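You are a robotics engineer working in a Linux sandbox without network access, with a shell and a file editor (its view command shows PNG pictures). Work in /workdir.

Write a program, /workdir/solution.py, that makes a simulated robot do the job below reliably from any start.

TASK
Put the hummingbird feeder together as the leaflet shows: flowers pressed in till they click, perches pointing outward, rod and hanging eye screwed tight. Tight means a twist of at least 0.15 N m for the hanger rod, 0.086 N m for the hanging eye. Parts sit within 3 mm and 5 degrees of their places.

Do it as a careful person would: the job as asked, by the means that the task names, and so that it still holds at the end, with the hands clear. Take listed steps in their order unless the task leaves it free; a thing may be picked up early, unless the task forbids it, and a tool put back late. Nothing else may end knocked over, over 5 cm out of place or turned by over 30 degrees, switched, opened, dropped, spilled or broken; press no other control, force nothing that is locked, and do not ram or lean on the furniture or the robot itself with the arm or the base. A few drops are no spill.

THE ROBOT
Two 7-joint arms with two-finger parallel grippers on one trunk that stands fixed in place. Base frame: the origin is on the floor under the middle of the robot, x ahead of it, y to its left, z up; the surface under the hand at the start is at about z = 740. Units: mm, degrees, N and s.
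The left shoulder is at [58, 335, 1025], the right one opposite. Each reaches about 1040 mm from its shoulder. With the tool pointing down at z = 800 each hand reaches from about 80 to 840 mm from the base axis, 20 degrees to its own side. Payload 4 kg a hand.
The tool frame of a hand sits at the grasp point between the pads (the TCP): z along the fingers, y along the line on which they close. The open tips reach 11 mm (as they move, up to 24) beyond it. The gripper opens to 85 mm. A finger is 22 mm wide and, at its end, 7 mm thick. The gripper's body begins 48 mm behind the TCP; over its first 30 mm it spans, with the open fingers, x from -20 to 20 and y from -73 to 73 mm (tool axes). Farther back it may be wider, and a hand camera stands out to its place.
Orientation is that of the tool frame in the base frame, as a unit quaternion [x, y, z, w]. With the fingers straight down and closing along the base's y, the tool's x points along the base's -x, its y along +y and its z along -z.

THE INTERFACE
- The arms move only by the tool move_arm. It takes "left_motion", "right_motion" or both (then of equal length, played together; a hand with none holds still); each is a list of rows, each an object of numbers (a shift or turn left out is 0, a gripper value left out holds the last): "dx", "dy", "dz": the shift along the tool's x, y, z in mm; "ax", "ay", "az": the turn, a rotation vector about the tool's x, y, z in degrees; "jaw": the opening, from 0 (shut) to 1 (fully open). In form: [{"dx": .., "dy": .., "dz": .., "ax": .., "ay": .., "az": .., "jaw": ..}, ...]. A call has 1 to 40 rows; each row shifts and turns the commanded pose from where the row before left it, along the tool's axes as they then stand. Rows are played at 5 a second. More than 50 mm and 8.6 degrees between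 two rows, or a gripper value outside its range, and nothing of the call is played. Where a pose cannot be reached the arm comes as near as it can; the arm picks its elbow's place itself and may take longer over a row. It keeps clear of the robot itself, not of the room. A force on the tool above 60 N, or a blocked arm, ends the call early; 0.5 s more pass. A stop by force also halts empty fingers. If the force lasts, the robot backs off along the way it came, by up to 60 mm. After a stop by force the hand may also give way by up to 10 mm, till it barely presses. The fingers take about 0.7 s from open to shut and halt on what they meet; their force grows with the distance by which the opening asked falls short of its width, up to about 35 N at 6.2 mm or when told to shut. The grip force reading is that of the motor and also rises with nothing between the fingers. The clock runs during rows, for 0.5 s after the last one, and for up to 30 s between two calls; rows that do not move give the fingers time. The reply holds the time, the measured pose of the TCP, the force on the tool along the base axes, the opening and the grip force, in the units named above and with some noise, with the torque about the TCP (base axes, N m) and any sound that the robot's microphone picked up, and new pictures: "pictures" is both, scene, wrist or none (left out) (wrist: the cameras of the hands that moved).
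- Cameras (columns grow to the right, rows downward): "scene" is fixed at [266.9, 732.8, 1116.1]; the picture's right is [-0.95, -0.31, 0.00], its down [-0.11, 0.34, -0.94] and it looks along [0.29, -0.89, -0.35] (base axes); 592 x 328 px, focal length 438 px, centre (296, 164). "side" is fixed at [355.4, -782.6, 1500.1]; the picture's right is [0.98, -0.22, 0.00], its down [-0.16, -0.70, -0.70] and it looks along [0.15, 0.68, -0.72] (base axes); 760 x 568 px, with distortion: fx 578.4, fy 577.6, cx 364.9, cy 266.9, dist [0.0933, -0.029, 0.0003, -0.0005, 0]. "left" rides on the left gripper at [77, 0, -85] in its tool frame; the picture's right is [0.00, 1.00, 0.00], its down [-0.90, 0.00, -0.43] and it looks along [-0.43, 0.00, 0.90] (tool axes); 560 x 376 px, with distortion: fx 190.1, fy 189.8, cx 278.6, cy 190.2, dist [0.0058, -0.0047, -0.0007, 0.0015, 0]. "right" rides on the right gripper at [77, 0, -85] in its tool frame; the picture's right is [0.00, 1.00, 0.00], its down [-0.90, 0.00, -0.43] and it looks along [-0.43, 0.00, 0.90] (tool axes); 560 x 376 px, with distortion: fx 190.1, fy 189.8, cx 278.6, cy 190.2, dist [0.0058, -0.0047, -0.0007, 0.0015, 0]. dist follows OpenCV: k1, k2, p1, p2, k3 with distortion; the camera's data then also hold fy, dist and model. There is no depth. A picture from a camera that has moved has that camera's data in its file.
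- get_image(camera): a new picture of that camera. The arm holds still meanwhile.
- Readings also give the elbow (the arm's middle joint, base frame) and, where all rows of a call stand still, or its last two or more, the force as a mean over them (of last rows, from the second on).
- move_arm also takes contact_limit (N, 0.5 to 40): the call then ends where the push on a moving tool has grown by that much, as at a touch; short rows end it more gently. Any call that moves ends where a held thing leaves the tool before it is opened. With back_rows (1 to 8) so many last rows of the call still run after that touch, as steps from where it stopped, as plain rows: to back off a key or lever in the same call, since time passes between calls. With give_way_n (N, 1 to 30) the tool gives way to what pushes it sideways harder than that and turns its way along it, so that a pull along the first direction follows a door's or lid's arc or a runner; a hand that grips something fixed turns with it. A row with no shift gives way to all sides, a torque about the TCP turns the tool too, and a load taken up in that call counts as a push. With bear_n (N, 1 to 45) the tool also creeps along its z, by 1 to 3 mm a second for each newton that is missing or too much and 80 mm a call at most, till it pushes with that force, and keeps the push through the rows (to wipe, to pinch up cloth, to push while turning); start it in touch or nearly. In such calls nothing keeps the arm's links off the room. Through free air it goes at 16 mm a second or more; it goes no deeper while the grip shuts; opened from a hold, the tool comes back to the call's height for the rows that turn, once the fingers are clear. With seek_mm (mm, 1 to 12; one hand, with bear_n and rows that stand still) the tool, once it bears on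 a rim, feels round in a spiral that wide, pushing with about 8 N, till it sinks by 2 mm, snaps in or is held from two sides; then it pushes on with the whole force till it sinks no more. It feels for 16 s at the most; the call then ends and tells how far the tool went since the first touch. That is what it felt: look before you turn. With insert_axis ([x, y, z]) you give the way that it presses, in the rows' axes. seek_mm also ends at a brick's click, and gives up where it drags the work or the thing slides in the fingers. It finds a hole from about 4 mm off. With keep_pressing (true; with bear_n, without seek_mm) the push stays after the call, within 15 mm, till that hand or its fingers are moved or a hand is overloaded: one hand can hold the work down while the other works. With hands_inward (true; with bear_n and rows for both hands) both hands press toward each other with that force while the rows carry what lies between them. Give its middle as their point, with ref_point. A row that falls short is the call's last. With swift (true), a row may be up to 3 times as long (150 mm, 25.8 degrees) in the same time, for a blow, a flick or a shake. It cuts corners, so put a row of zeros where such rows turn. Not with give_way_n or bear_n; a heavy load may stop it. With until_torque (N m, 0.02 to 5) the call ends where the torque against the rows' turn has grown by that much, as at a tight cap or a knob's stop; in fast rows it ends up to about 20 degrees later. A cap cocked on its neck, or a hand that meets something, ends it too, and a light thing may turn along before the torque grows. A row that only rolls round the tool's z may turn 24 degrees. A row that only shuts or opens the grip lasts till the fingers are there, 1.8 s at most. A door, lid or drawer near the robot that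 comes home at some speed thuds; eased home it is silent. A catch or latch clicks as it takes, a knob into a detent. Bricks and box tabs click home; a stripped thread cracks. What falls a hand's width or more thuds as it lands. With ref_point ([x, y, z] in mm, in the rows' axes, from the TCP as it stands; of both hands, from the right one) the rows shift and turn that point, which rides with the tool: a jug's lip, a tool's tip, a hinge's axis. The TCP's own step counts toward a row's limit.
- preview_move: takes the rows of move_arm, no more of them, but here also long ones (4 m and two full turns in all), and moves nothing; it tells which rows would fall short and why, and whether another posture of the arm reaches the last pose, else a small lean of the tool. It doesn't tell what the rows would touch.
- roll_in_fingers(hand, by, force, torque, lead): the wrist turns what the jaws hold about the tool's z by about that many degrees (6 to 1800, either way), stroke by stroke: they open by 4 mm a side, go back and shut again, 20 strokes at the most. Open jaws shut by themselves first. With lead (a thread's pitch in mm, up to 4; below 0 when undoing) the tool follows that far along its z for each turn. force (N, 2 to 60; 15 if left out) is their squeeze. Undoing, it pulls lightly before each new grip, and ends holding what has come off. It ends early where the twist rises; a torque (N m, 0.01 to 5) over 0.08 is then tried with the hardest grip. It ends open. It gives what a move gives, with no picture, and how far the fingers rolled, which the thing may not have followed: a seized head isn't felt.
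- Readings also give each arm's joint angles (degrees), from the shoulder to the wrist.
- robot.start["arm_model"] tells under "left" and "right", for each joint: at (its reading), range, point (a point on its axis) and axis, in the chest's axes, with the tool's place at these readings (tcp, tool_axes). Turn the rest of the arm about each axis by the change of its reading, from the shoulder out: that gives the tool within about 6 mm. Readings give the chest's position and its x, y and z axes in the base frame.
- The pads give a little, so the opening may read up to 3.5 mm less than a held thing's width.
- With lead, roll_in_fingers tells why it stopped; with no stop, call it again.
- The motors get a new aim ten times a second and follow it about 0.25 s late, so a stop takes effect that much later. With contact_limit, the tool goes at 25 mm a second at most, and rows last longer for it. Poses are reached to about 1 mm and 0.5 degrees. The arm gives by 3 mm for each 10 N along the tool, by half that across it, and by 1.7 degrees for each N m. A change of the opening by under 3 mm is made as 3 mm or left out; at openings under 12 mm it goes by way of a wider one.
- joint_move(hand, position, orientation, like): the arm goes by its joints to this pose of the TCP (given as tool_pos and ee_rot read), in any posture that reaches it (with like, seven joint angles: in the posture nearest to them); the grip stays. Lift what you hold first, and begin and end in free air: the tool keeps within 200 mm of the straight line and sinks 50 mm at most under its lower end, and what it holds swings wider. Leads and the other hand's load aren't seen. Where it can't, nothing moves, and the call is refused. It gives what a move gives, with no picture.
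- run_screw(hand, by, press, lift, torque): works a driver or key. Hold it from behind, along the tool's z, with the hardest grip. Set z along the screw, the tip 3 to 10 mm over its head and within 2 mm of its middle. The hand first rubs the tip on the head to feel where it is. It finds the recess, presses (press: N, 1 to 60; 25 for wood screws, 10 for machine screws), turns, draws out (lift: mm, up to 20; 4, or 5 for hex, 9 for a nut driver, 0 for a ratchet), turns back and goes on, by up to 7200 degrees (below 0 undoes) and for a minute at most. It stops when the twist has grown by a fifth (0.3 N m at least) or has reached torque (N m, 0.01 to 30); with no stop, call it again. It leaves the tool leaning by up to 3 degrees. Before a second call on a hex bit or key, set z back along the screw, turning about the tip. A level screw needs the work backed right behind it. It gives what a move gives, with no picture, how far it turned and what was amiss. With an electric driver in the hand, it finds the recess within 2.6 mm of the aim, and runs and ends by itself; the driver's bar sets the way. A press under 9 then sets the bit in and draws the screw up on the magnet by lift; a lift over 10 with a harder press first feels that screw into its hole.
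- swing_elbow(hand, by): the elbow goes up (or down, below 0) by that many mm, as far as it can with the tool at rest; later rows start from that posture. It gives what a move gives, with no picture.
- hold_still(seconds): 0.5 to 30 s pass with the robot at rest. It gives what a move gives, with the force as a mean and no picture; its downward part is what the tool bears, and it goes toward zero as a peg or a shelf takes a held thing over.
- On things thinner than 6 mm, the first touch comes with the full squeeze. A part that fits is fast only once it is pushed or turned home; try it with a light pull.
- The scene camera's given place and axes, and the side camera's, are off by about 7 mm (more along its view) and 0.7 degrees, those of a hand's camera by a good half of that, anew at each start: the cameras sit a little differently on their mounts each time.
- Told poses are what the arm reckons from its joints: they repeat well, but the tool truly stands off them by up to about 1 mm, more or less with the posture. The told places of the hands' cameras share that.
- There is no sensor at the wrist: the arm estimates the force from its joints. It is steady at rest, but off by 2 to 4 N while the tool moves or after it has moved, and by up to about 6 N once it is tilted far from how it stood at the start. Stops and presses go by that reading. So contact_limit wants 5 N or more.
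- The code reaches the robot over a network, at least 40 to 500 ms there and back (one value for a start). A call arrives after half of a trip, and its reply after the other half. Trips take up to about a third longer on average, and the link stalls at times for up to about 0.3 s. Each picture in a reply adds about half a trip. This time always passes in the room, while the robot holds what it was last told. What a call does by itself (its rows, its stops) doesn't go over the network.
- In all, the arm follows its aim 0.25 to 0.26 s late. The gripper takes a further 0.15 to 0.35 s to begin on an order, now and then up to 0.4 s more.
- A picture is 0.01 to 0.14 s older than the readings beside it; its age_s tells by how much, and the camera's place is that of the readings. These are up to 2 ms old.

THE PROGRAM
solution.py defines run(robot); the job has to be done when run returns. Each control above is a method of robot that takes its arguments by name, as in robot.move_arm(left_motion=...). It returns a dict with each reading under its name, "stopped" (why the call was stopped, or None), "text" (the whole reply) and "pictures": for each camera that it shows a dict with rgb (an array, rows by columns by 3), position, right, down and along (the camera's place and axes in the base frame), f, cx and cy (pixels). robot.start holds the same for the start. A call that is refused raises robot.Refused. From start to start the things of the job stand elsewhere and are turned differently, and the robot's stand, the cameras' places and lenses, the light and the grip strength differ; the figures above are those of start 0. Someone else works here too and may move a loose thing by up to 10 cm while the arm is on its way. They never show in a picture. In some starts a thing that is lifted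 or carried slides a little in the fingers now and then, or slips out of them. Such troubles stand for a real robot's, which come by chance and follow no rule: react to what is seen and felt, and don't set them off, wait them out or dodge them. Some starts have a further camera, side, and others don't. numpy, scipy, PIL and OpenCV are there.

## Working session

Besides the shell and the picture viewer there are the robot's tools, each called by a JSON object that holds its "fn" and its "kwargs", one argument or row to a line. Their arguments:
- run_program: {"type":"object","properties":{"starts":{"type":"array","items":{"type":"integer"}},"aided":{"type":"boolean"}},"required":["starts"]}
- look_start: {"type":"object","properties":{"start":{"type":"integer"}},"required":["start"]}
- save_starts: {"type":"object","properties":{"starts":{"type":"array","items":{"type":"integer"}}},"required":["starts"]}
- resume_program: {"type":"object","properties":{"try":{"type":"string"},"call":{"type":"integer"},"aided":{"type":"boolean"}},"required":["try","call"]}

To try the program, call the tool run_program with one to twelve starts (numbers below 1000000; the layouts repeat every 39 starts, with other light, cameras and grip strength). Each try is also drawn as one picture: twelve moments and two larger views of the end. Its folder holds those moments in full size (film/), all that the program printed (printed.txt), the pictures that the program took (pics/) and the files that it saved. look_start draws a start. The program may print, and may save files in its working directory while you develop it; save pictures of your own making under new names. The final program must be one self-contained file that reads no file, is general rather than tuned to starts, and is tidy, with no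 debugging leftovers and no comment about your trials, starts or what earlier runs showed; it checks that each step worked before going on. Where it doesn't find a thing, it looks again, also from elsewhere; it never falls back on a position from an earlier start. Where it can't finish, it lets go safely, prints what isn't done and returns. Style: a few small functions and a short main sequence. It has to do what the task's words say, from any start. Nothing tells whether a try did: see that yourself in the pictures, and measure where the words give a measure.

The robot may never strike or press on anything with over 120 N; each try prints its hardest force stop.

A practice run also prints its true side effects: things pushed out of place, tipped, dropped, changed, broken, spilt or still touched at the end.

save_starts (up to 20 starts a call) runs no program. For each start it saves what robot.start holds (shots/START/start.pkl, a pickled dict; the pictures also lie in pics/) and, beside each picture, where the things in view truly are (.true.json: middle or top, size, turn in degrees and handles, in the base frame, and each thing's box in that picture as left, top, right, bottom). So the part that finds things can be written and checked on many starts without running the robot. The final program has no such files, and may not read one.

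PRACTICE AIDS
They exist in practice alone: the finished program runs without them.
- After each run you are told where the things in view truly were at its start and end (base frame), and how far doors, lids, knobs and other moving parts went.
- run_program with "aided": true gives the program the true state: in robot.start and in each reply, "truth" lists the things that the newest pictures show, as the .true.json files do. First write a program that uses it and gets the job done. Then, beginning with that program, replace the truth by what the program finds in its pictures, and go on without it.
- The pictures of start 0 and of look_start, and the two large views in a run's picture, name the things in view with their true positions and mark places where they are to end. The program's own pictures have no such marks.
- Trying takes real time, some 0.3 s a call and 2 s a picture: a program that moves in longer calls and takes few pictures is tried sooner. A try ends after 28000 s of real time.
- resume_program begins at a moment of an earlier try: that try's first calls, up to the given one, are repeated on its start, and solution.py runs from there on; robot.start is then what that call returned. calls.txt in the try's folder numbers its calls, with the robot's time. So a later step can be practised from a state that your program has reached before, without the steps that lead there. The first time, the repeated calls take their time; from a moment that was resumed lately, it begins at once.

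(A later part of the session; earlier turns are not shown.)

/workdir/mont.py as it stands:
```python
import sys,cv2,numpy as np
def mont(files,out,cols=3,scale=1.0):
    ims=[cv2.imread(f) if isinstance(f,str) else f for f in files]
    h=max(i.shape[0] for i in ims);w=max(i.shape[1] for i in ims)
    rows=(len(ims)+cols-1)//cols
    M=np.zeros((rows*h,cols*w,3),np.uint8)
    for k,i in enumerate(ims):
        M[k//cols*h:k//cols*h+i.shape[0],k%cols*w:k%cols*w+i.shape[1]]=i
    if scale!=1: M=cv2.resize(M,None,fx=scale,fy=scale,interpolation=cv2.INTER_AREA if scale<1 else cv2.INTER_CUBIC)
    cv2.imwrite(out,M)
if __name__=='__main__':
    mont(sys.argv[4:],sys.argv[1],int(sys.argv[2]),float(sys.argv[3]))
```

```bash
cd /workdir && sed -n 420,840p act.py
```

```text
        """Find the feeder in views from afar, in case it has been moved."""
        part, seat = self.base()
        rivals = [Thing(part, self.feeder @ seat)]
        views = [view.without(LEAFLET.pieces, self.fixed[0].frame) for view in views]
        for view in views:
            labels = view.patches(part.colour)
            for label in np.flatnonzero(np.bincount(labels.ravel())[1:] > 800) + 1:
                rivals += guesses(view, part, np.argwhere(labels == label)[:, ::-1], rivals[0].frame[2, 3])
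        found = best(confirm(views, rival) for rival in rivals if on_table(rival.middle))
        log(self.hand, 'find feeder', found, rivals[0])  #DBG
        if found.score > 0.5:
            frame = max(found.frame @ part.spins, key=lambda frame: frame[:3, 0] @ self.feeder[:3, 0])
            self.feeder = pose((*frame[:2, 3], self.feeder[2, 3]), frame[:3, :3])

    def look_around(self, *places):
        """Look over places from above and take in what has changed."""
        hand = self.hand
        roll = np.clip(hand.roll(hand.aim), 75, 285)
        views = [self.look(hand.stance((*place[:2], 940), roll + turn) @ pose((-50, 0, 0)), gap=85)
                 for place in places for turn in (-50, 50)]
        if self.mounted:
            self.find_feeder(views)
        self.notice(views)

    def search(self):
        """Look over the whole table again, from other places than before."""
        self.searches += 1
        views = sum(self.sweep(*((400, 600, 50), (590, 720, 30))[self.searches % 2]).values(), [])
        if self.mounted:
            self.find_feeder(views)
        self.loose = []
        self.notice(views)

    def stopovers(self, part, rest, goals):
        """Goals on free ground in easy reach at which a part rests this way."""
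        places, found = box(range(self.edge + 100, 700, 20), range(-460, 461, 20), [TABLE]), []
        room, terrain = np.minimum(open_ground(self.things(), places) - part.radius, 110), Terrain(self.things())
        for hand in self.hands:
            place = places[np.argmax(room - 0.25 * abs(norm((places - hand.shoulder)[:, :2], axis=1) - 490)
                                     - 0.1 * abs(places[:, 1] - 150 * hand.side))]
            for yaw in part.yaws[::2] if upright(rest) else range(0, 360, 30):
                stop = Thing(part, part.lying(rot('z', yaw) @ rest, place))
                cost = 6 + min(plan(other, stop, terrain, goals).cost for other in self.hands)
                found += [Goal(stop.frame @ spin, cost) for spin in (part.spins if upright(rest) else [np.eye(4)])]
        return found

    def best_plan(self, things, goals):
        """The best plan for one of these things; those that lie in the feeder's way come first."""
        terrains = {thing: Terrain([other for other in self.things() if apart(other.frame, thing.frame) > 1])
                    for thing in things}
        return min((plan(hand, thing, terrains[thing], goals) for hand in self.hands for thing in things),
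                   key=lambda choice: choice.cost + 0.3 * min(apart(choice.thing.frame, self.feeder), 170))

    def choose(self, part, goals, count):
        """A plan for a part: straight to a goal, or else by way of standing or lying on free ground."""
        things = sorted((thing for thing in self.loose if thing.part is part), key=lambda thing: -thing.score)[:count]
        if not things:
            return None
        rests = [*part.rests[:2], things[0].frame[:3, :3]]
        for enough in (15, 45, 45, np.inf):
            choice = self.best_plan(things, goals)
            if choice.cost < enough:
                return choice
            if rests:
                goals = goals + self.stopovers(part, rests.pop(0), goals)

    def inspect(self, choice):
        """Look at a thing from aside, from both sides if it may be lying, and then the way it is to be taken."""
        hand, thing = self.hand, choice.thing
        tool = self.viewpoint(thing, (choice.start @ inverse(choice.hold.frame))[:3, :3])
        above = self.viewpoint(thing, hand.stance(thing.middle, hand.roll(tool))[:3, :3])
        side = np.sign((hand.aim - above)[:3, 3] @ above[:3, 1] or 1)
        asides = (120, -120) if thing.part is FLOWER or not upright(thing.frame) else [80]
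        stances = [above @ pose((0, side * aside, -10)) for aside in asides]
        stances = [shifted(stance, (max(0, 230 - stance[0, 3]), 0, 0)) for stance in stances] + [tool]
        self.notice([self.look(stance, gap=choice.hold.gap) for stance in stances][::-1])

    def approach(self, part, goals, count=1):
        """Look at a part from close by until a plan for it stands."""
        looked, searched = None, False
        for _ in range(6):
            choice = self.choose(part, goals, count)
            log(self.hand, 'plan', choice)  #DBG
            if not choice and searched:
                break
            if not choice:
                self.search()
                searched = True
            elif (looked is not None and choice.hand is self.hand and choice.thing.score > 0.55
                  and norm(choice.thing.middle - looked) < 25):
                return choice
            else:
                self.use(choice.hand)
                self.inspect(choice)
                looked = choice.thing.middle
        raise Trouble(f'found no way to take the {part.name}')

    def pick(self, choice):
        hand, part, width = self.hand, choice.thing.part, choice.hold.width
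        tool = choice.start @ inverse(choice.hold.frame)
        depth = apply(choice.start, part.points)[:, 2].max() - apply(tool, hand_shape(width)[0])[:, 2].min()
        self.travel(raised(tool, depth + 5), gap=choice.hold.gap)
        if hand.lower(tool) > 2.5:
            raise Trouble(f'the fingers met something beside the {part.name}')
        frame = inverse(hand.tool) @ choice.start
        frame = shifted(frame, (0, -apply(frame, UP * choice.hold.height)[1], 0))
        hand.jaws(0)
        if not (2 if part is EYE else max(width - 4.5, 2)) < hand.gap < width + 2.5:
            raise Trouble(f'the fingers missed the {part.name}')
        hand.load = Load(part, frame, choice.start)

    def release(self, play=12):
        self.hand.jaws(min(85, self.hand.gap + play))
        self.hand.load = None

    def put_down(self, frame):
        """Set the load down on the table."""
        hand, part = self.hand, self.hand.load.part
        tool = frame @ inverse(hand.load.frame)
        self.travel(raised(tool, 10))
        hand.lower(raised(tool, -1.5))
        self.release(part.play)
        self.loose.append(Thing(part, frame))

    def let_go(self):
        """Put back what the hand holds, and open it."""
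        if self.hand.load:
            self.put_down(self.hand.load.origin)
        else:
            self.release()

    def persist(self, action, *arguments, attempts=7):
        """Do an action; after trouble, see how things stand and try it again."""
        for attempt in range(attempts):
            try:
                if attempt:
                    place = self.hand.aim[:3, 3]
                    self.let_go()
                    self.look_around(place)
                return action(self, *arguments)
            except Trouble as trouble:
                log(self.hand, 'TROUBLE', trouble)  #DBG
                if attempt + 1 == attempts:
                    raise
                print(f'Trying again: {trouble}.')


# ---------------------------------------------------------------- the steps

STROKE = 225  # degrees of screwing with one grip
TRIALS = [0 * UP] + [rot('z', 30 * k) @ (2.2 + 2 * (k % 2), 0, 0) for k in (*range(0, 12, 2), *range(1, 12, 2))]


def fetch(bench, part, goals, count=1):
    """Get a part into the hand in a way in which it can be brought to one of the goals; tells which."""
    for _ in range(5):
        choice = bench.approach(part, goals, count)
        bench.pick(choice)
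        bench.loose.remove(choice.thing)
        if any(choice.goal is goal for goal in goals):
            return choice.goal
        bench.put_down(choice.goal.frame)
    raise Trouble(f'the {part.name} would not stand up')


def site_bowl(bench):
    """Have the bowl stand where both hands reach it and the feeder has room."""
    if not any(thing.part is BOWL for thing in bench.loose):
        bench.search()
        raise Trouble('the bowl was not found')
    bowl = best(thing for thing in bench.loose if thing.part is BOWL)
    places = np.r_[[bowl.frame[:3, 3]], box(range(max(340, bench.edge + 100), 620, 10), range(-200, 201, 10), [TABLE])]
    room = np.min([open_ground([thing], places) + {COVER: 50, LEAFLET: -15}.get(thing.part, 0)
                   for thing in bench.things(bowl)], axis=0)
    spans = np.array([norm((places - hand.shoulder)[:, :2], axis=1) for hand in bench.hands])
    merit = np.minimum(room, 140) - np.maximum(spans.max(0) - 610, 0) - 0.02 * norm(places - places[0], axis=1)
    log(bench.hand, 'site', places[0], merit[0], places[merit.argmax()], merit.max())  #DBG
    if merit[0] < merit.max() - 15:
        bench.put_down(fetch(bench, BOWL, [Goal(pose(places[merit.argmax()]) @ spin) for spin in SPINS]).frame)
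        bowl = bench.loose[-1]
    bench.loose.remove(bowl)
    bench.feeder, bench.mounted = bowl.frame @ inverse(UNDER_COVER), [(BOWL, UNDER_COVER)]


def insert(bench, step, goal):
    """Bring the load over its seat and lower it until it rests there, feeling round for the way in."""
    hand, part, seat = bench.hand, step.part, inverse(bench.feeder) @ goal.frame

    def tool(height, aside=0):
        return shifted(bench.feeder @ seat @ inverse(hand.load.frame), UP * height + aside)

    lookout = tool(step.entry + 18)
    if part is COVER:  # it hides the bowl from above
        lookout = lookout @ pose((-30, 170 * np.sign((hand.aim - lookout)[:3, 3] @ lookout[:3, 1] or 1), 0))
    view = bench.look(lookout)
    bench.refit(view)
    held = hand.tool @ hand.load.frame  #DBG
    fitted, support = refine([view], part, held, (2, 0, 2, 0, 5, 0), hand.tool[:3, :3], spans=(3, 2, 1.5))  #DBG
    log(hand, 'held', part.name, view.match(part, held), view.match(part, fitted), support, view.shows(part, held), untwist(inverse(hand.tool) @ fitted @ inverse(hand.load.frame)), Thing(part, held).middle, lean(hand.tool))  #DBG
    if part is COVER:
        bench.travel(tool(step.entry + 18))
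    for aside in TRIALS:
        hand.go(raised(hand.aim, max(0, (tool(step.entry + 3) - hand.aim)[2, 3])), tool(step.entry + 3, aside))
        if part is PERCH:  # the feeder would tip before a miss is felt
            hand.lower(tool(step.entry - 5, aside))
            hand.play([{}], look=True)
            if bench.refit(hand.view()) > 2.5:
                break
        hand.lower(tool(0.5 if part is PERCH else -4, aside))
        height = (hand.tool - tool(0))[2, 3]
        log(hand, 'inserted', part.name, height, aside)  #DBG
        if height < -2.8:
            break
        if height < step.proud + 2.5:
            if part is COVER:
                bench.feeder = pose(bench.feeder[:3, 3], rot('z', heading((hand.tool @ hand.load.frame)[:3, 0])))
            hand.load = None
            return
    raise Trouble(f'the {part.name} did not go in')


def leave(bench, seat):
    bench.release()


def press_flower(bench, seat):
    """Push the flower home with the shut finger tips."""
    hand = bench.hand
    bench.release()
    top = hand.stance(apply(bench.feeder @ seat, UP * (19.8 + tip_reach(0))), hand.roll(hand.aim))
    bench.travel(raised(top, 6))
    hand.jaws(0)
    for force in (25, 38):
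        hand.play([{}] * 7, bear_n=force)
        height = (hand.tool - top)[2, 3]
        hand.go(raised(top, 6 + force / 4))
        log(hand, 'pressed', height, hand.heard)  #DBG
        if -3 < height < (2 if 'snap' in hand.heard else 0.7):
            return
    raise Trouble('a flower did not click')


def check_perch(bench, seat):
    bench.release()
    view = bench.look(bench.viewpoint(Thing(PERCH, bench.feeder @ seat), bench.hand.aim[:3, :3]))
    bench.refit(view)
    perch = confirm([view], Thing(PERCH, bench.feeder @ seat))
    log(bench.hand, 'perch', untwist(inverse(bench.feeder @ seat) @ perch.frame), perch.score)  #DBG
    if perch.score < 0.35 or not bench.sits(perch, seat):
        raise Trouble('a perch does not sit on its peg')


def screwing(degrees):
    """Rows that screw in, slowly lest a jolt swing the perches."""
    return [{'az': 45 / 7}] * (degrees * 7 // 45) + [{}]


def stroke(hand, degrees, force):
    """Screw in while pressing, and let go; tells the tool's height under the push."""
    hand.play([{}] * 3, bear_n=force)
    hand.play(screwing(degrees))
    height = hand.tool[2, 3]
    hand.lift_off(force, 38)
    return height


def turn_back(bench, height, degrees):
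    """Centre the open fingers on the feeder, ready for a stroke; tells how far the feeder has turned."""
    hand = bench.hand
    tool = hand.stance(apply(bench.feeder, UP * height), 180 + hand.side * degrees / 2)
    if apart(hand.aim, tool) > 8:
        bench.travel(tool, gap=38)
    hand.go(tool, look=True)
    view = hand.view()
    spin = bench.spin(view)
    bench.feeder = bench.feeder @ pose(axes=rot('z', spin))
    bench.refit(view)
    hand.go(pose(apply(bench.feeder, UP * (height - 2)), hand.aim[:3, :3]))
    return spin


def screw_rod(bench, seat):
    """Turn the rod by its collar with the palm on its top until it sinks no more, then hard."""
    hand, palm, heights = bench.hand, seat[2, 3] + 128.5 - 48, [20] * 3
    if hand.gap < 10:
        stroke(hand, STROKE, 8)
    for _ in range(18):
        spin = turn_back(bench, palm + heights[-1] + 7, STROKE)
        seated = pose(apply(bench.feeder, UP * palm), hand.aim[:3, :3])
        touched = hand.lower(raised(seated, -4)) > 2
        hand.jaws(0)
        if not (touched and 14 < hand.gap < 20):
            raise Trouble('the rod does not stand on the stud')
        if heights[-1] < 1.2 and (abs(spin) > 15 or heights[-3] - heights[-1] < 0.5):
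            stroke(hand, 90, 30)
            turn_back(bench, palm + 20, 0)
            return
        heights.append(stroke(hand, STROKE, 14) - seated[2, 3])
        log(hand, 'rod', heights[-1])  #DBG
    raise Trouble('the rod does not screw down')


def turns_along(bench):
    """Screw on by an eighth of a turn; tells whether the whole feeder has turned with the hand."""
    bench.hand.play(screwing(45), look=True)
    log(bench.hand, 'eye', bench.spin(bench.hand.view()), truths(bench.hand))  #DBG
    return abs(bench.spin(bench.hand.view())) > 14


def screw_eye(bench, seat):
    """Turn the eye until the whole feeder, pressed on the table, turns along."""
    hand, ring = bench.hand, seat[2, 3] + 18 + tip_reach(4.2)
    for degrees in (STROKE, 360 - STROKE) * 8:  # the way back is half a turn, to meet the ring's plane again
        if hand.gap > 10:
            turn_back(bench, ring + 3, degrees)
            hand.jaws(0)
        if not 2 < hand.gap < 10:
            raise Trouble('the eye does not sit on the rod')
        hand.play([{}] * 3, bear_n=10)
        tight = any(turns_along(bench) for _ in range(degrees // 45))
        hand.lift_off(10, 38)
        if tight:
            turn_back(bench, ring + 30, 0)
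            return
    raise Trouble('the eye does not screw down')


def swung_perches(bench):
    """The seats of the perches that do not point straight outward, as seen from two sides."""
    seats, swings = bench.taken(PERCH), {}
    for roll in (270, 90) if bench.hand.roll(bench.hand.aim) > 180 else (90, 270):
        view = bench.look(bench.hand.stance(apply(bench.feeder, UP * 200), roll), gap=85)
        bench.refit(view)
        for k, seat in enumerate(seats):
            frame, support = refine([view], PERCH, bench.feeder @ seat, (3, 3, 0, 0, 0, 10))
            swing = heading((inverse(bench.feeder @ seat) @ frame)[:3, 0])
            swings[k] = max(swings.get(k, (0, 0)), (support * view.shows(PERCH, frame), swing))
    log(bench.hand, 'swings', *swings.values())  #DBG
    if min(swings.values())[0] < 0.4:
        raise Trouble('a perch was not seen on its peg')
    return [seats[k] for k, (_, swing) in swings.items() if abs(swing) > 3.5]


def square_perches(bench):
    """Check that the perches still point outward, and pinch those square that have swung."""
    seats = swung_perches(bench)
    for seat in seats:
        perch = Thing(PERCH, bench.feeder @ seat)
        choice = bench.best_plan([perch], [Goal(perch.frame)])
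        if choice.hold:
            bench.use(choice.hand)
            bench.refit(bench.look(bench.viewpoint(perch, (perch.frame @ inverse(choice.hold.frame))[:3, :3])))
            bench.pick(choice._replace(start=bench.feeder @ seat))
            bench.release()
    if seats and swung_perches(bench):
        raise Trouble('a perch does not point outward')


def mount(bench, step):
    """Put one part on its seat, unless it is there already, and finish it off."""
    part = step.part
    seats = [seat for seat in step.seats if not any(seat is other for other in bench.taken(part))]
    there = [(thing, seat) for thing in bench.loose for seat in seats if thing.part is part and bench.sits(thing, seat)]
    if there:
        thing, seat = there[0]
        bench.loose.remove(thing)
    else:
        spins = part.spins if part is PERCH else SPINS
        goal = fetch(bench, part, [Goal(bench.feeder @ seat @ spin, 0, seat, step.lean, step.roll)
                                   for seat in seats for spin in spins], len(seats))
        seat, bench.hand.heard = goal.seat, ''
        insert(bench, step, goal)
    bench.mounted.append((part, seat))
    try:
        bench.persist(step.finish, seat, attempts=4 if part in (ROD, EYE) else 1)
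    except Trouble:
        bench.mounted.pop()
        bench.loose.append(Thing(part, raised(bench.feeder @ seat, step.proud / 2)))
        raise


def around(place, count=1):
    return [pose(axes=rot('z', 90 * k)) @ pose(place) for k in range(count)]


STEPS = (
    Step(COVER, around((0, 0, 0)), 47, 0, leave, 21),
    Step(FLOWER, around((47, 0, 13), 4), 9, 2, press_flower),
    Step(PERCH, around((86.5, 0, 11), 4), 15, 2, check_perch),
    Step(WASHER, around((0, 0, 29)), 18, 0, leave),
    Step(ROD, around((0, 0, 37)), 10, 6, screw_rod, 1, STROKE / 2),
    Step(MOAT, around((0, 0, 127)), 39, 0, leave),
    Step(EYE, around((0, 0, 157)), 9, 3, screw_eye, 1, STROKE / 2),
)


def run(robot):
    bench, todo = Bench(robot), [step for step in STEPS for _ in step.seats]
    try:
        bench.survey()
        bench.persist(site_bowl)
        while todo:
            bench.persist(mount, todo[0])
            todo.pop(0)
        bench.persist(square_perches, attempts=3)
        print('The feeder is put together.')
    except Trouble as trouble:
        print(f'Not done: {trouble}. Parts left:', ', '.join(step.part.name for step in todo) or 'none')
        with suppress(Trouble):
            bench.let_go()
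    with suppress(Trouble):
        bench.park()
```

```bash
cd /workdir && cat build.py x5.py dbg.py rv.py t8.py; ls; ls tries | tail -30
```

```text
import sys,re
final=sys.argv[1:]==['final']
see=open('see.py').read(); act=open('act.py').read()
act=act.replace('from see import *  #DBG\n','').replace('from dbg import log, truths  #DBG\n','' if final else open('dbg.py').read())
s=see.rstrip()+'\n\n\n'+act.lstrip()
if final: s=''.join(l for l in s.splitlines(True) if '#DBG' not in l)
if sys.argv[1:] and not final: s+='\n\n'+open(sys.argv[1]).read()
open('solution.py','w').write(s); compile(s,'solution.py','exec'); print(len(s.splitlines()),'lines')
# practice only: drop carried parts now and then, to exercise the recovery
_play, _run = Hand.play, run
def play(self, rows, look=False, **options):
    if self.load and len(rows) > 7 and not {'contact_limit', 'bear_n'} & set(options) and _rng.random() < _P and _n[0] < 4:
        _n[0] += 1
        k = int(len(rows) * _rng.uniform(0.35, 0.85)); part = self.load.part.name
        rows = [dict(r) for r in rows[:min(k + 3, 40)]]; rows[min(k, len(rows) - 1)]['jaw'] = min(1, (self.gap + 14) / 85)
        self.load = None
        _play(self, rows, **options); _play(self, [{'jaw': 0}])
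        log(self, 'DROPPED', part)
        raise Trouble('a part slipped out of the fingers')
    return _play(self, rows, look, **options)
Hand.play = play
_P, _n = 0.22, [0]
def run(robot):
    global _rng
    _rng = np.random.default_rng(int(abs(sum(robot.start['left_joint angles'])) * 10) + 1)
    _run(robot)
import numpy as _np, time as _time
_np.set_printoptions(precision=2,suppress=True,linewidth=200)
_T0=_time.time()
def _f(x):
    n=type(x).__name__
    if n=='Thing': return f"{x.part.name}{x.frame[:3,3].round(1)} y{_np.degrees(_np.arctan2(x.frame[1,0],x.frame[0,0])):.0f} t{_np.degrees(_np.arccos(min(1,x.frame[2,2]))):.0f} s{x.score:.2f}"
    if n=='Plan' and not x.hold: return 'no plan'
    if n=='Plan':
        t=x.start@_np.linalg.inv(x.hold.frame); g=x.goal.frame
        return f"cost {x.cost:.1f} {x.hand.name} {_f(x.thing)} w{x.hold.width} hc{x.hold.cost:.1f} lean {_np.degrees(_np.arccos(min(1,-t[2,2]))):.0f} roll {x.hand.roll(t):.0f} -> {g[:3,3].round()} t{_np.degrees(_np.arccos(min(1,g[2,2]))):.0f} {'seat' if x.goal.seat is not None else 'ground'}"
    if isinstance(x,(list,tuple)): return '['+'; '.join(map(_f,x))+']'
    if isinstance(x,float): return f'{x:.2f}'
    return str(x)
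def log(h,tag,*a):
    r=h.reply; s=f"[{r['clock']}|{_time.time()-_T0:.0f}] {h.name[0]} {tag} "+' '.join(map(_f,a))
    if tag=='play':
        s+=f" p={h.tool[:3,3]} roll={h.roll(h.tool):.0f} gap={h.gap} F={r[h.name+'_force']} Tz={r[h.name+'_torque'][2]} q7={r[h.name+'_joint angles'][6]} {r.get('heard') or ''} {(r['stopped'] or '')[:110]}"
        if 'seek_mm' in s or 'short' in r['text']: s+=' TEXT '+' '.join(l for l in r['text'].split('\n') if not l.startswith(('left_','right_','chest','clock')))[:400]
        if r.get('truth') and h.load: s+=' TRUTH '+str([(t['centre'],t['yaw'],t['tilt']) for t in r['truth'] if h.load.part.name in t['name'] and _np.linalg.norm(_np.array(t['centre'])-h.tool[:3,3])<90])
        elif r.get("truth") and "bear_n" in s: s+=" "+truths(h)
    if tag=='plan' and a[0] and a[0].hold and r.get('truth'):
        th=a[0].thing; s+=f' MID {th.middle.round()} TRUTH '+str([(t['centre'],t['yaw'],t['tilt']) for t in r['truth'] if th.part.name in t['name'] and _np.linalg.norm(_np.array(t['centre'])-th.middle)<40])
    open('log.txt','a').write(s+'\n')
def truths(h):
    T=h.reply.get('truth') or []; c=[t for t in T if 'cover' in t['name']]
    if not c: return ''
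    c=c[0]; near=[t for t in T if _np.hypot(t['centre'][0]-c['centre'][0],t['centre'][1]-c['centre'][1])<125]
    return f"TRUE cover {c['centre']} y{(c['yaw']-45)%90} t{c['tilt']} perch {[(t['yaw']-c['yaw']+90)%90-45 for t in near if 'perch' in t['name']]} "+' '.join(f"{t['name'].split()[-1]}{t['centre']}y{t['yaw']}" for t in near if t['name'].split()[-1] in('rod','eye'))
"""views of a run by time"""
from act import *
import json,re
from pv import pics
np.set_printoptions(precision=2,suppress=True,linewidth=170)
from dbg import _f
def mounts(run):
    return {l.split()[1]:twist(np.array(re.search(r'mount \[(.*)\]',l)[1].split(),float)) for l in open(f'runs/{run}/log.txt') if ' mount [' in l}
def views(run,*ts):
    P=pics(run); M=mounts(run); out=[]; L=[l for l in open(f'runs/{run}/log.txt') if ' play ' in l[:25] and "'pictures'" in l]
    for t in ts:
        k=min(range(len(P)),key=lambda k:abs(P[k][0]-t)); f=P[k][1]
        p=json.load(open(f[:-4]+'.json')); p['rgb']=cv2.imread(f)[...,::-1]
        out.append(View(p,M[f.split('_')[-1][0]],float(re.search(r'gap=(\S+)',L[k])[1])))
    return out
def overlay(V,things,at=None,r=60,k=3.5):
    ims=[]
    for v in V:
        im=np.uint8(np.clip(v.rgb[...,::-1]*150,0,255)); im=cv2.resize(im,None,fx=k,fy=k,interpolation=cv2.INTER_CUBIC)
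        for th in things:
            for p in outline(v,th.part.pieces,th.frame)[1]: cv2.circle(im,(int((p[0]+.5)*k),int((p[1]+.5)*k)),1,(255,255,0),-1)
        R=int(r*k); im=np.pad(im,((R,R),(R,R),(0,0))); p=np.int32(np.clip(v.project(at if at is not None else things[0].middle),0,(559,375))*k)
        ims.append(im[p[1]:p[1]+2*R,p[0]:p[0]+2*R])
    return np.hstack(ims)
def feeder(x,y,yaw,flowers):
    F=pose((x,y,769),rot('z',yaw))
    return F,[Thing(BOWL,F@UNDER_COVER),Thing(COVER,F)]+[Thing(FLOWER,F@s) for s in STEPS[1].seats if any(norm((F@s)[:2,3]-f)<10 for f in flowers)]
from see import *
from sv import *
import time,sys
np.set_printoptions(precision=2,suppress=True,linewidth=150)
NM={'nectar bowl':'bowl','feeder cover':'cover','feeder flower':'flower','green perch':'perch','sealing washer':'washer','hanger rod':'rod','ant moat':'moat','hanging eye':'eye'}
ims=[]
def mid(t): return apply(t.frame,(16,0,8)) if t.part is PERCH else t.middle
for s in map(int,sys.argv[1:]):
    D=load(s); t=time.time()
    V=[View(d[1],np.eye(4),d[2]) for d in D]
    K=[Thing(LEAFLET,find_leaflet(V),1)]
    for h in('left','right'): M=calibrate([v for v,d in zip(V,D) if d[0]==h],K)
    K=[Thing(LEAFLET,find_leaflet(V),1)]; t1=time.time()
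    K+=[best(gather(V,(RACK,),K))]; T=gather(V,LOOSE,K)+K[1:]
    tr={(NM.get(t['name']),tuple(t['centre'])):t for d in D for t in d[3]}
    print(s,'time',round(t1-t,1),round(time.time()-t1,1),'leaf',apply(K[0].frame,(96,0,133)),[k[1] for k in tr if not k[0]])
    used=set()
    for th in T:
        c=[(norm(mid(th)-k[1]),k) for k in tr if k[0]==th.part.name]
        d,k=min(c) if c else(99,None); used.add(k if d<15 else None)
        if d>3 or th.score<.7: print('   ',th.part.name,mid(th),round(th.score,2),'tilt',round(angle(th.frame[:3,2],UP)),round(heading(th.frame[:,0])),k and (mid(th)-k[1],tr[k]['tilt']))
    print('  missing',[(k,tr[k]['tilt']) for k in tr if k not in used and k[0]])
    for th in T:
      if th.part is RACK:
        v=min((v for v in V if v.shows(RACK,th.frame)>.9),key=lambda v:v.range(th.frame))
        im=np.uint8(np.clip(v.rgb*170,0,255)); im=cv2.resize(im,None,fx=3,fy=3,interpolation=cv2.INTER_CUBIC)
        for p in np.r_[outline(v,RACK.pieces,th.frame)[1],v.project(apply(th.frame,np.concatenate([p[12:] for p in RACK.pieces[1:]])))]: cv2.circle(im,(int(p[0]*3+1.5),int(p[1]*3+1.5)),1,(0,255,255),-1)
        im=np.pad(im,((300,300),(300,300),(0,0)));p=np.int32(v.project(th.frame[:3,3])*3); ims.append(im[p[1]:p[1]+600,p[0]:p[0]+600])
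sheet(ims,'m',3,.8)
P.json
P2.json
P3.json
__pycache__
act.py
build.py
core.py
d17.py
dbg.py
dev.py
dry.py
ds.py
ex1.py
ex2.py
ex3.py
ex4.py
ex5.py
ex6.py
ex7.py
ex8.py
ex9.py
exlib.py
lib0.py
lv.py
lv2.py
m1.py
m2.py
m3.py
mont.py
pics
pv.py
rf.py
rf1.py
rf2.py
rf3.py
runs
rv.py
see.py
shots
sl.py
solution.py
start0
sv.py
t1.py
t10.py
t11.py
t12.py
t13.py
t14.py
t15.py
t16.py
t17.py
t18.py
t19.py
t2.py
t3.py
t4.py
t5.py
t6.py
t7.py
t8.py
t9.py
tab.py
v
x1.py
x2.py
x3.py
x3f.py
x4.py
x5.py
xlib.pyls: cannot access 'tries': No such file or directory
```

View /workdir/v/m.png

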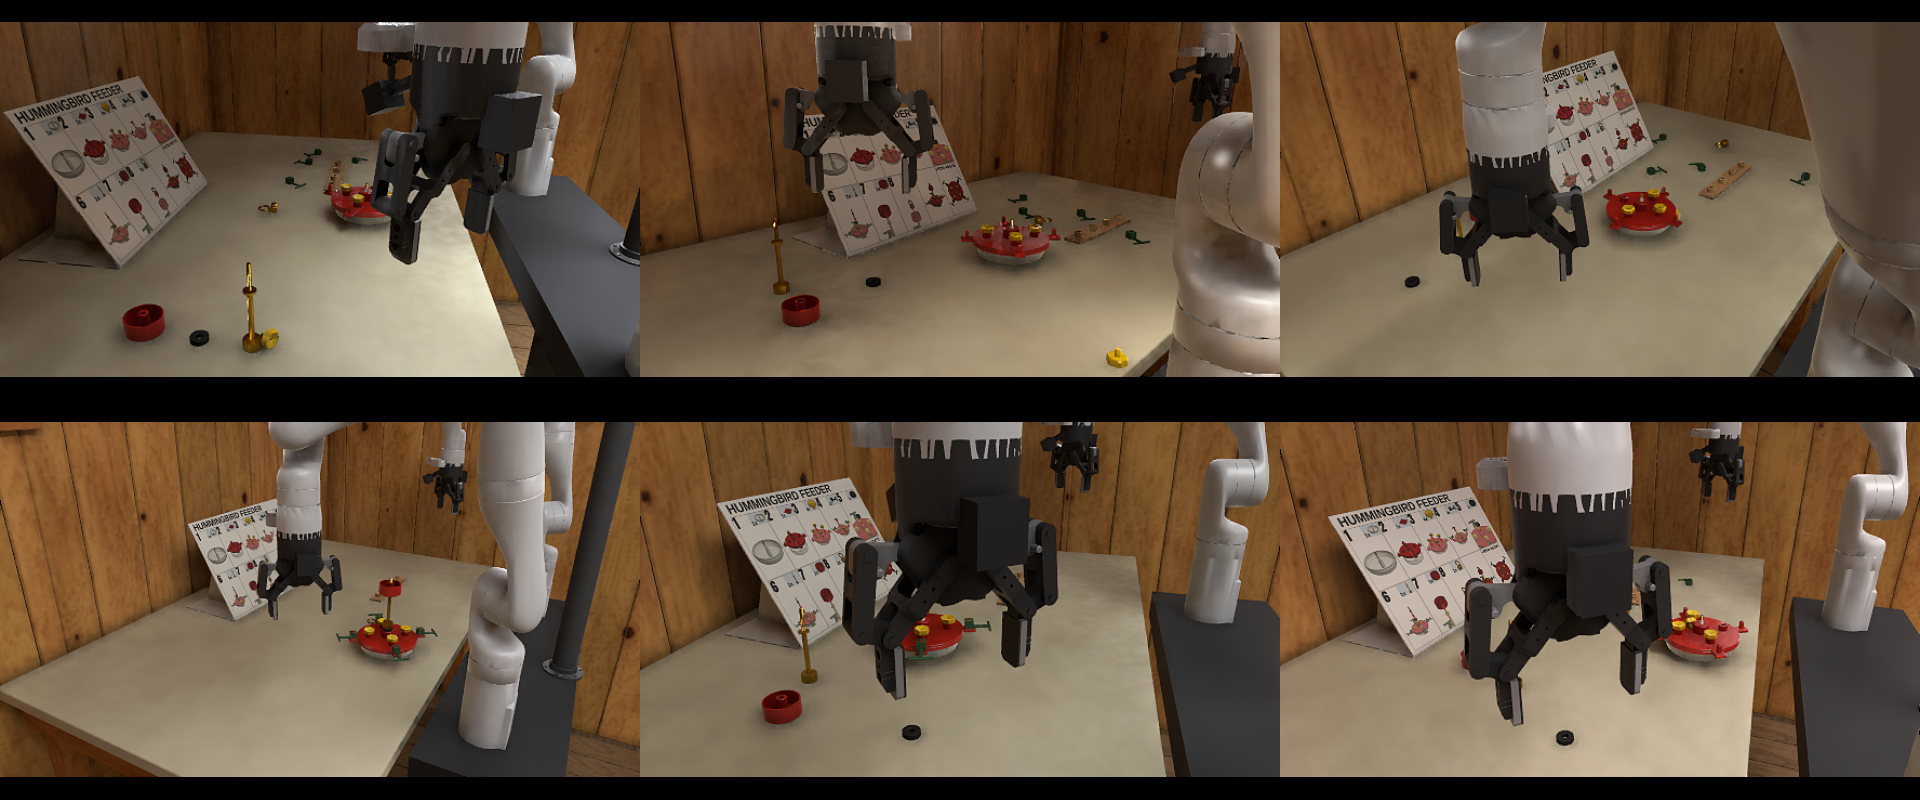

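```bash
cd /workdir && cat t16.py t19.py lv.py pv.py; for s in 18 23 26 27 28 31; do echo == $s; python lv.py 025_start$s | cut -c1-200 | tail -14; done
```

```text
from rv import *
from rv import _f
rows=[]
for run,ts,fd,at in (('023_start18',(301.2,302.9,295.1,298),(457.5,-103,-7,[(463,-56),(450,-149),(503,-109)]),(416,-94,802)),('023_start10',(345.6,348.2,359.1,356.7),(435,-1,31,[(475,23),(411,39),(395,-25)]),(429,-32,790))):
    V=views(run,*ts); F,K=feeder(*fd)
    print(len(K))
    for pair in (V[:2],V[2:]):
        T=gather(pair,[FLOWER],K); print(_f(T))
        for v in pair: print('  ',_f(detect(v,pair,[FLOWER],K)))
    rows.append(overlay(V,K[2:]+T,np.array(at,float)))
cv2.imwrite('v/m.png',np.vstack(rows))
import pickle,numpy as np
D=pickle.load(open('v/cand.pkl','rb'))
def tilt(r): return np.degrees(np.arccos(np.clip(r['frame'][2,2],-1,1)))
def ok(d,r):
    if r['part']!=d['part']: return False
    return abs(tilt(r)-d['ttilt'])<10 and np.linalg.norm(r['mid']-d['true'])<{'eye':5,'perch':5 if d['ttilt']<5 else 12}.get(d['part'],3.6)
def ev(name,f):
    M=[];S=[]
    for d in D:
        R=[r for r in d['R'] if np.linalg.norm(r['mid']-d['true'])<20]
        g=[f(r) for r in R if ok(d,r)]; b=[f(r) for r in R if not ok(d,r) and (r['part']!=d['part'] or abs(tilt(r)-d['ttilt'])>15)]
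        if not g: 
            if name=='old': print('no good',d['run'],d['t'],d['part'],d['ttilt'])
            continue
        M.append((round(max(g)-max(b+[0]),2),d['run'][9:],d['t'],d['part'][:2])); S.append(max(g))
    M.sort(); print(name,[f'{m[0]}:{m[1]}/{m[2]:.0f}{m[3]}' for m in M[:9]],'median',np.median([m[0] for m in M]),'scores',np.percentile(S,[0,5,50]).round(2))
up=lambda r: r['frame'][2,2]>.99
ev('old',lambda r:r['old'])
for b,p in((.04,.07),(.02,.05),(0,.05),(0,.03)):
  ev(f'mean .5 {b} {p}',lambda r:np.mean(r['m'])*(.5+.5*np.mean(r['s']))+b*up(r)-p*r['prop'])
  ev(f'mean 0 {b} {p}',lambda r:np.mean(r['m'])*np.mean(r['s'])+b*up(r)-p*r['prop'])
  ev(f'sqrt {b} {p}',lambda r:np.sqrt(np.mean(r['m']))*np.mean(r['s'])+b*up(r)-p*r['prop'])
  ev(f'med0 {b} {p}',lambda r:np.median(r['m'])*np.mean(r['s'])+b*up(r)-p*r['prop'])
"""lv.py run t0 t1 [all]: compact log between times;  lv.py run: the troubles"""
import sys,re
L=open(f'runs/{sys.argv[1]}/log.txt').read().splitlines()
def t(l): return float(l[1:l.index('|')]) if l.startswith('[') and '|' in l[:10] else -1
def c(l):
    l=re.sub(r'\|\d+\]',']',l); l=re.sub(r' +',' ',l).replace("'swift': False",'').replace("'swift': True",'sw').replace("'pictures': 'wrist'",'pic').replace("'contact_limit'",'cl').replace('[ ','[')
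    l=re.sub(r'stopped in row \d+ \(\w+ hand\): the force on the tool changed.*?lies?|stopped in row \d+ \(\w+ hand\): the force on the tool changed by as much as was asked; the commanded pose now l?','TOUCH',l)
    l=re.sub(r' Tz=\S+ q7=\S+','',l); l=re.sub(r'(play \d+ \{.*?\}) \[.*?\]',r'\1',l); l=re.sub(r'\.0\b','',l); l=l.replace('{, ','{').replace(', }','}').replace('{}','')
    return l[:int(sys.argv[5]) if len(sys.argv)>5 else 230]
if len(sys.argv)==2: print(*[c(l) for l in L if 'TROUBLE' in l],sep='\n')
else:
    for l in L:
        if float(sys.argv[2])<=t(l)<=float(sys.argv[3]) and (len(sys.argv)>4 and re.search(sys.argv[4],l) or len(sys.argv)==4 and ' play ' not in l and ' notice ' not in l): print(c(l))
"""pv.py run t t t ...: montage of the hand pictures taken at those times"""
import sys,glob,re,cv2,json,numpy as np
from mont import mont
def pics(run):
    T=[(float(l[1:l.index('|')]),l.split()[1]) for l in open(f'runs/{run}/log.txt') if ' play ' in l[:25] and "'pictures'" in l]
    F=[f for f in sorted(glob.glob(f'runs/{run}/pics/*.png'),key=lambda f:int(re.search(r'/(\d+)_\w+.png',f)[1])) if '/000_' not in f]
    assert len(T)==len(F),(len(T),len(F))
    return [(t,f) for (t,h),f in zip(T,F)]
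if __name__=='__main__':
    P=pics(sys.argv[1]); fs=[min(P,key=lambda p:abs(p[0]-float(t)))[1] for t in sys.argv[2:]]; print(fs)
    mont(fs,'v/m.png',2 if len(fs)<5 else 3,1.25 if len(fs)<5 else 1)
== 18
[153.2] r TROUBLE a part slipped out of the fingers
[243.1] r TROUBLE the fingers missed the flower
[272.6] r TROUBLE a part slipped out of the fingers
[321.8] r TROUBLE found no way to take the flower
[403.9] r TROUBLE found no way to take the flower
[493.7] r TROUBLE found no way to take the flower
[548.2] r TROUBLE found no way to take the flower
[604.6] r TROUBLE found no way to take the flower
== 23
[136.9] l TROUBLE the fingers missed the flower
[208.5] r TROUBLE a part slipped out of the fingers
[396.8] r TROUBLE a part slipped out of the fingers
[443.9] r TROUBLE found no way to take the flower
[511.3] r TROUBLE found no way to take the flower
[568.7] r TROUBLE found no way to take the flower
[628] r TROUBLE found no way to take the flower
[691.1] r TROUBLE found no way to take the flower
[759] r TROUBLE found no way to take the flower
== 26
[163.6] r TROUBLE a part slipped out of the fingers
[190.6] r TROUBLE a part slipped out of the fingers
[322.1] r TROUBLE found no way to take the flower
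[446.7] r TROUBLE the fingers missed the flower
[481.1] r TROUBLE the fingers missed the flower
[513.7] r TROUBLE the fingers missed the flower
[546.6] r TROUBLE the fingers missed the flower
[578.1] r TROUBLE the fingers missed the flower
[610.7] r TROUBLE the fingers missed the flower
== 27
[91.6] r TROUBLE a part slipped out of the fingers
[175.8] r TROUBLE a part slipped out of the fingers
[420.6] r TROUBLE a part slipped out of the fingers
[444.2] r TROUBLE a part slipped out of the fingers
[862.3] r TROUBLE found no way to take the eye
[927.3] r TROUBLE found no way to take the eye
[997.8] r TROUBLE found no way to take the eye
[1064.9] r TROUBLE found no way to take the eye
[1137.2] r TROUBLE found no way to take the eye
[1203.7] r TROUBLE found no way to take the eye
[1273.1] r TROUBLE found no way to take the eye
== 28
[89.1] r TROUBLE a part slipped out of the fingers
[158.1] r TROUBLE a part slipped out of the fingers
[244.9] r TROUBLE the fingers missed the flower
[405.9] l TROUBLE a part slipped out of the fingers
[515.3] r TROUBLE a part slipped out of the fingers
[566] r TROUBLE found no way to take the perch
[621.9] r TROUBLE found no way to take the perch
[671.3] r TROUBLE found no way to take the perch
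[723.6] r TROUBLE found no way to take the perch
[775.5] r TROUBLE found no way to take the perch
[832.4] r TROUBLE found no way to take the perch
== 31
[155.6] r TROUBLE a part slipped out of the fingers
[259.1] r TROUBLE found no way to take the flower
[349.1] r TROUBLE found no way to take the flower
[439.2] r TROUBLE found no way to take the flower
[528] r TROUBLE found no way to take the flower
[622.5] r TROUBLE found no way to take the flower
[794.6] r TROUBLE the flower did not go in
[866.3] r TROUBLE found no way to take the flower
```

```bash
cd /workdir && python lv.py 025_start23 396 450 'pic|notice|refit|plan' 200 | head -40; echo; python lv.py 025_start18 272 325 'pic|notice|refit|plan' 260 | head -40; ls runs/025_start18 runs/025_start18/pics | head -20
```

```text
[400.2] r play 6 {sw, pic} p=[359.6 71.7 941. ] roll=77 gap=85.1 F=[-1.3, 0.8, -2.6] 
[402.9] r play 9 {sw, pic} p=[285.9 49. 940.8] roll=183 gap=85.1 F=[-0.8, 0, -1] 
[402.9] r notice [moat[586.6 460.2 740. ] y-3 t0 s0.87; perch[700.1 -205.9 740. ] y167 t0 s0.85; perch[783.3 -312.7 740. ] y71 t0 s0.84; perch[587. -299.1 758. ] y148 t160 s0.53; washer[613.6 312.3 74
[402.9] r plan None
[409.9] l play 10 {sw, pic} p=[399.5 119.8 920.1] roll=50 gap=85.1 F=[-1.1, 0.2, -0.6] 
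[412.4] l play 8 {sw, pic} p=[399.7 119.6 920. ] roll=145 gap=85.1 F=[0.3, 0.2, -0.3] 
[415] l play 8 {sw, pic} p=[400.1 120.7 920.3] roll=240 gap=85.1 F=[-0.8, -1.3, -0.9] 
[417.7] l play 8 {sw, pic} p=[400.1 120.5 920.4] roll=335 gap=85.1 F=[0.1, 0.5, -1] 
[420.9] l play 11 {sw, pic} p=[600.1 400.2 930.1] roll=200 gap=85.1 F=[-1.4, -1, -1] 
[423.5] l play 8 {sw, pic} p=[379.8 480.6 990.2] roll=110 gap=85.1 F=[0, -1.8, 0.8] 
[427.3] r play 10 {sw, pic} p=[399.8 -119.7 920.7] roll=50 gap=85.1 F=[-0.1, 0.1, -3] 
[429.9] r play 8 {sw, pic} p=[400.6 -120. 921. ] roll=145 gap=85.1 F=[-0.9, 0.5, -1.4] 
[432.6] r play 8 {sw, pic} p=[400. -119.8 920.9] roll=240 gap=85.1 F=[-0.1, -0.8, -1.2] 
[435.5] r play 8 {sw, pic} p=[400.4 -120.2 920.5] roll=335 gap=85.1 F=[0.1, -0.3, -1.9] 
[441.3] r play 11 {sw, pic} p=[599.5 -400.2 930.3] roll=200 gap=85.1 F=[-0.8, -0.1, -2.3] 
[443.9] r play 8 {sw, pic} p=[380. -480. 991.1] roll=110 gap=85.1 F=[-0.1, -0.3, -2.3] 
[443.9] r notice [moat[587.2 460.5 740. ] y0 t0 s0.86; perch[700.5 -206.3 740. ] y167 t0 s0.90; perch[783.2 -312.9 740. ] y71 t0 s0.73; perch[421.6 -236.5 740. ] y154 t0 s0.77; perch[589.1 -302.1 740.
[443.9] r plan None

[276.5] r play 7 {sw, pic} p=[396.2 -126.8 940.3] roll=241 gap=85.2 F=[1.2, -2.1, 0.1] 
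[279.4] r play 9 {sw, pic} p=[470.8 -112.9 940.2] roll=338 gap=85.2 F=[1.3, -1.7, 0.1] 
[279.4] r notice [rod[586.7 352.8 740. ] y16 t0 s0.85; moat[743.8 344.3 770.8] y-20 t169 s0.85; washer[661.7 351.2 740. ] y2 t0 s0.87; eye[651.4 -85.2 751.7] y108 t90 s0.79; perch[635.6 -439.7 740. ] y-16 t0 s0.87; perch[501.8 -479.9 740. ] y-117 t0 s0.69; per
[279.4] r plan None
[290.3] l play 11 {sw, pic} p=[589.2 119.3 918.7] roll=30 gap=85.2 F=[1.4, -0.3, -0.2] 
[292.9] l play 8 {sw, pic} p=[590.4 120.3 919.9] roll=125 gap=85.2 F=[2.5, -0.9, 0.6] 
[295.3] l play 8 {sw, pic} p=[589.5 119.1 919.9] roll=220 gap=85.2 F=[1.6, 0, 0.1] 
[298.3] l play 8 {sw, pic} p=[589.8 120.5 919.3] roll=315 gap=85.2 F=[1.7, -1.7, 1.2] 
[301.2] l play 10 {sw, pic} p=[720. 400.4 929.2] roll=200 gap=85.2 F=[0.7, -1.4, -0.1] 
[304] l play 8 {sw, pic} p=[380.5 479.9 989.4] roll=110 gap=85.2 F=[1.8, -1, 0.2] 
[308.1] r play 11 {sw, pic} p=[590. -119.9 919.1] roll=30 gap=85.2 F=[1.7, -2.7, 0.3] 
[310.6] r play 8 {sw, pic} p=[590.8 -120.1 919.3] roll=125 gap=85.2 F=[2.3, -1.8, -0.9] 
[313.1] r play 8 {sw, pic} p=[589.9 -120.2 919. ] roll=220 gap=85.2 F=[1, -0.8, -0.5] 
[316] r play 8 {sw, pic} p=[590.1 -119.7 919. ] roll=315 gap=85.2 F=[0.8, -0.4, 1.1] 
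[319] r play 10 {sw, pic} p=[720.8 -400.3 929.9] roll=200 gap=85.2 F=[2, -0.7, 1.2] 
[321.8] r play 8 {sw, pic} p=[379.9 -479.9 989.8] roll=110 gap=85.2 F=[2.4, 0.1, -0.1] 
[321.8] r notice [moat[742.8 343.5 740. ] y-3 t0 s1.00; perch[622.4 -541.5 740. ] y34 t0 s0.77; perch[634.5 -439.5 740. ] y-16 t0 s0.59; perch[658.8 -272.6 740. ] y148 t0 s0.84; perch[501.7 -479.1 740. ] y-117 t0 s0.78; washer[660.9 351.3 740. ] y-0 t0 s0.89; 
[321.8] r plan None
runs/025_start18:
calls.txt
film
film.png
log.txt
pics
printed.txt
solution.py

runs/025_start18/pics:
000_left.json
000_left.png
000_right.json
000_right.png
000_scene.json
000_scene.png
000_side.json
000_side.png
005_left.json
005_left.png
```

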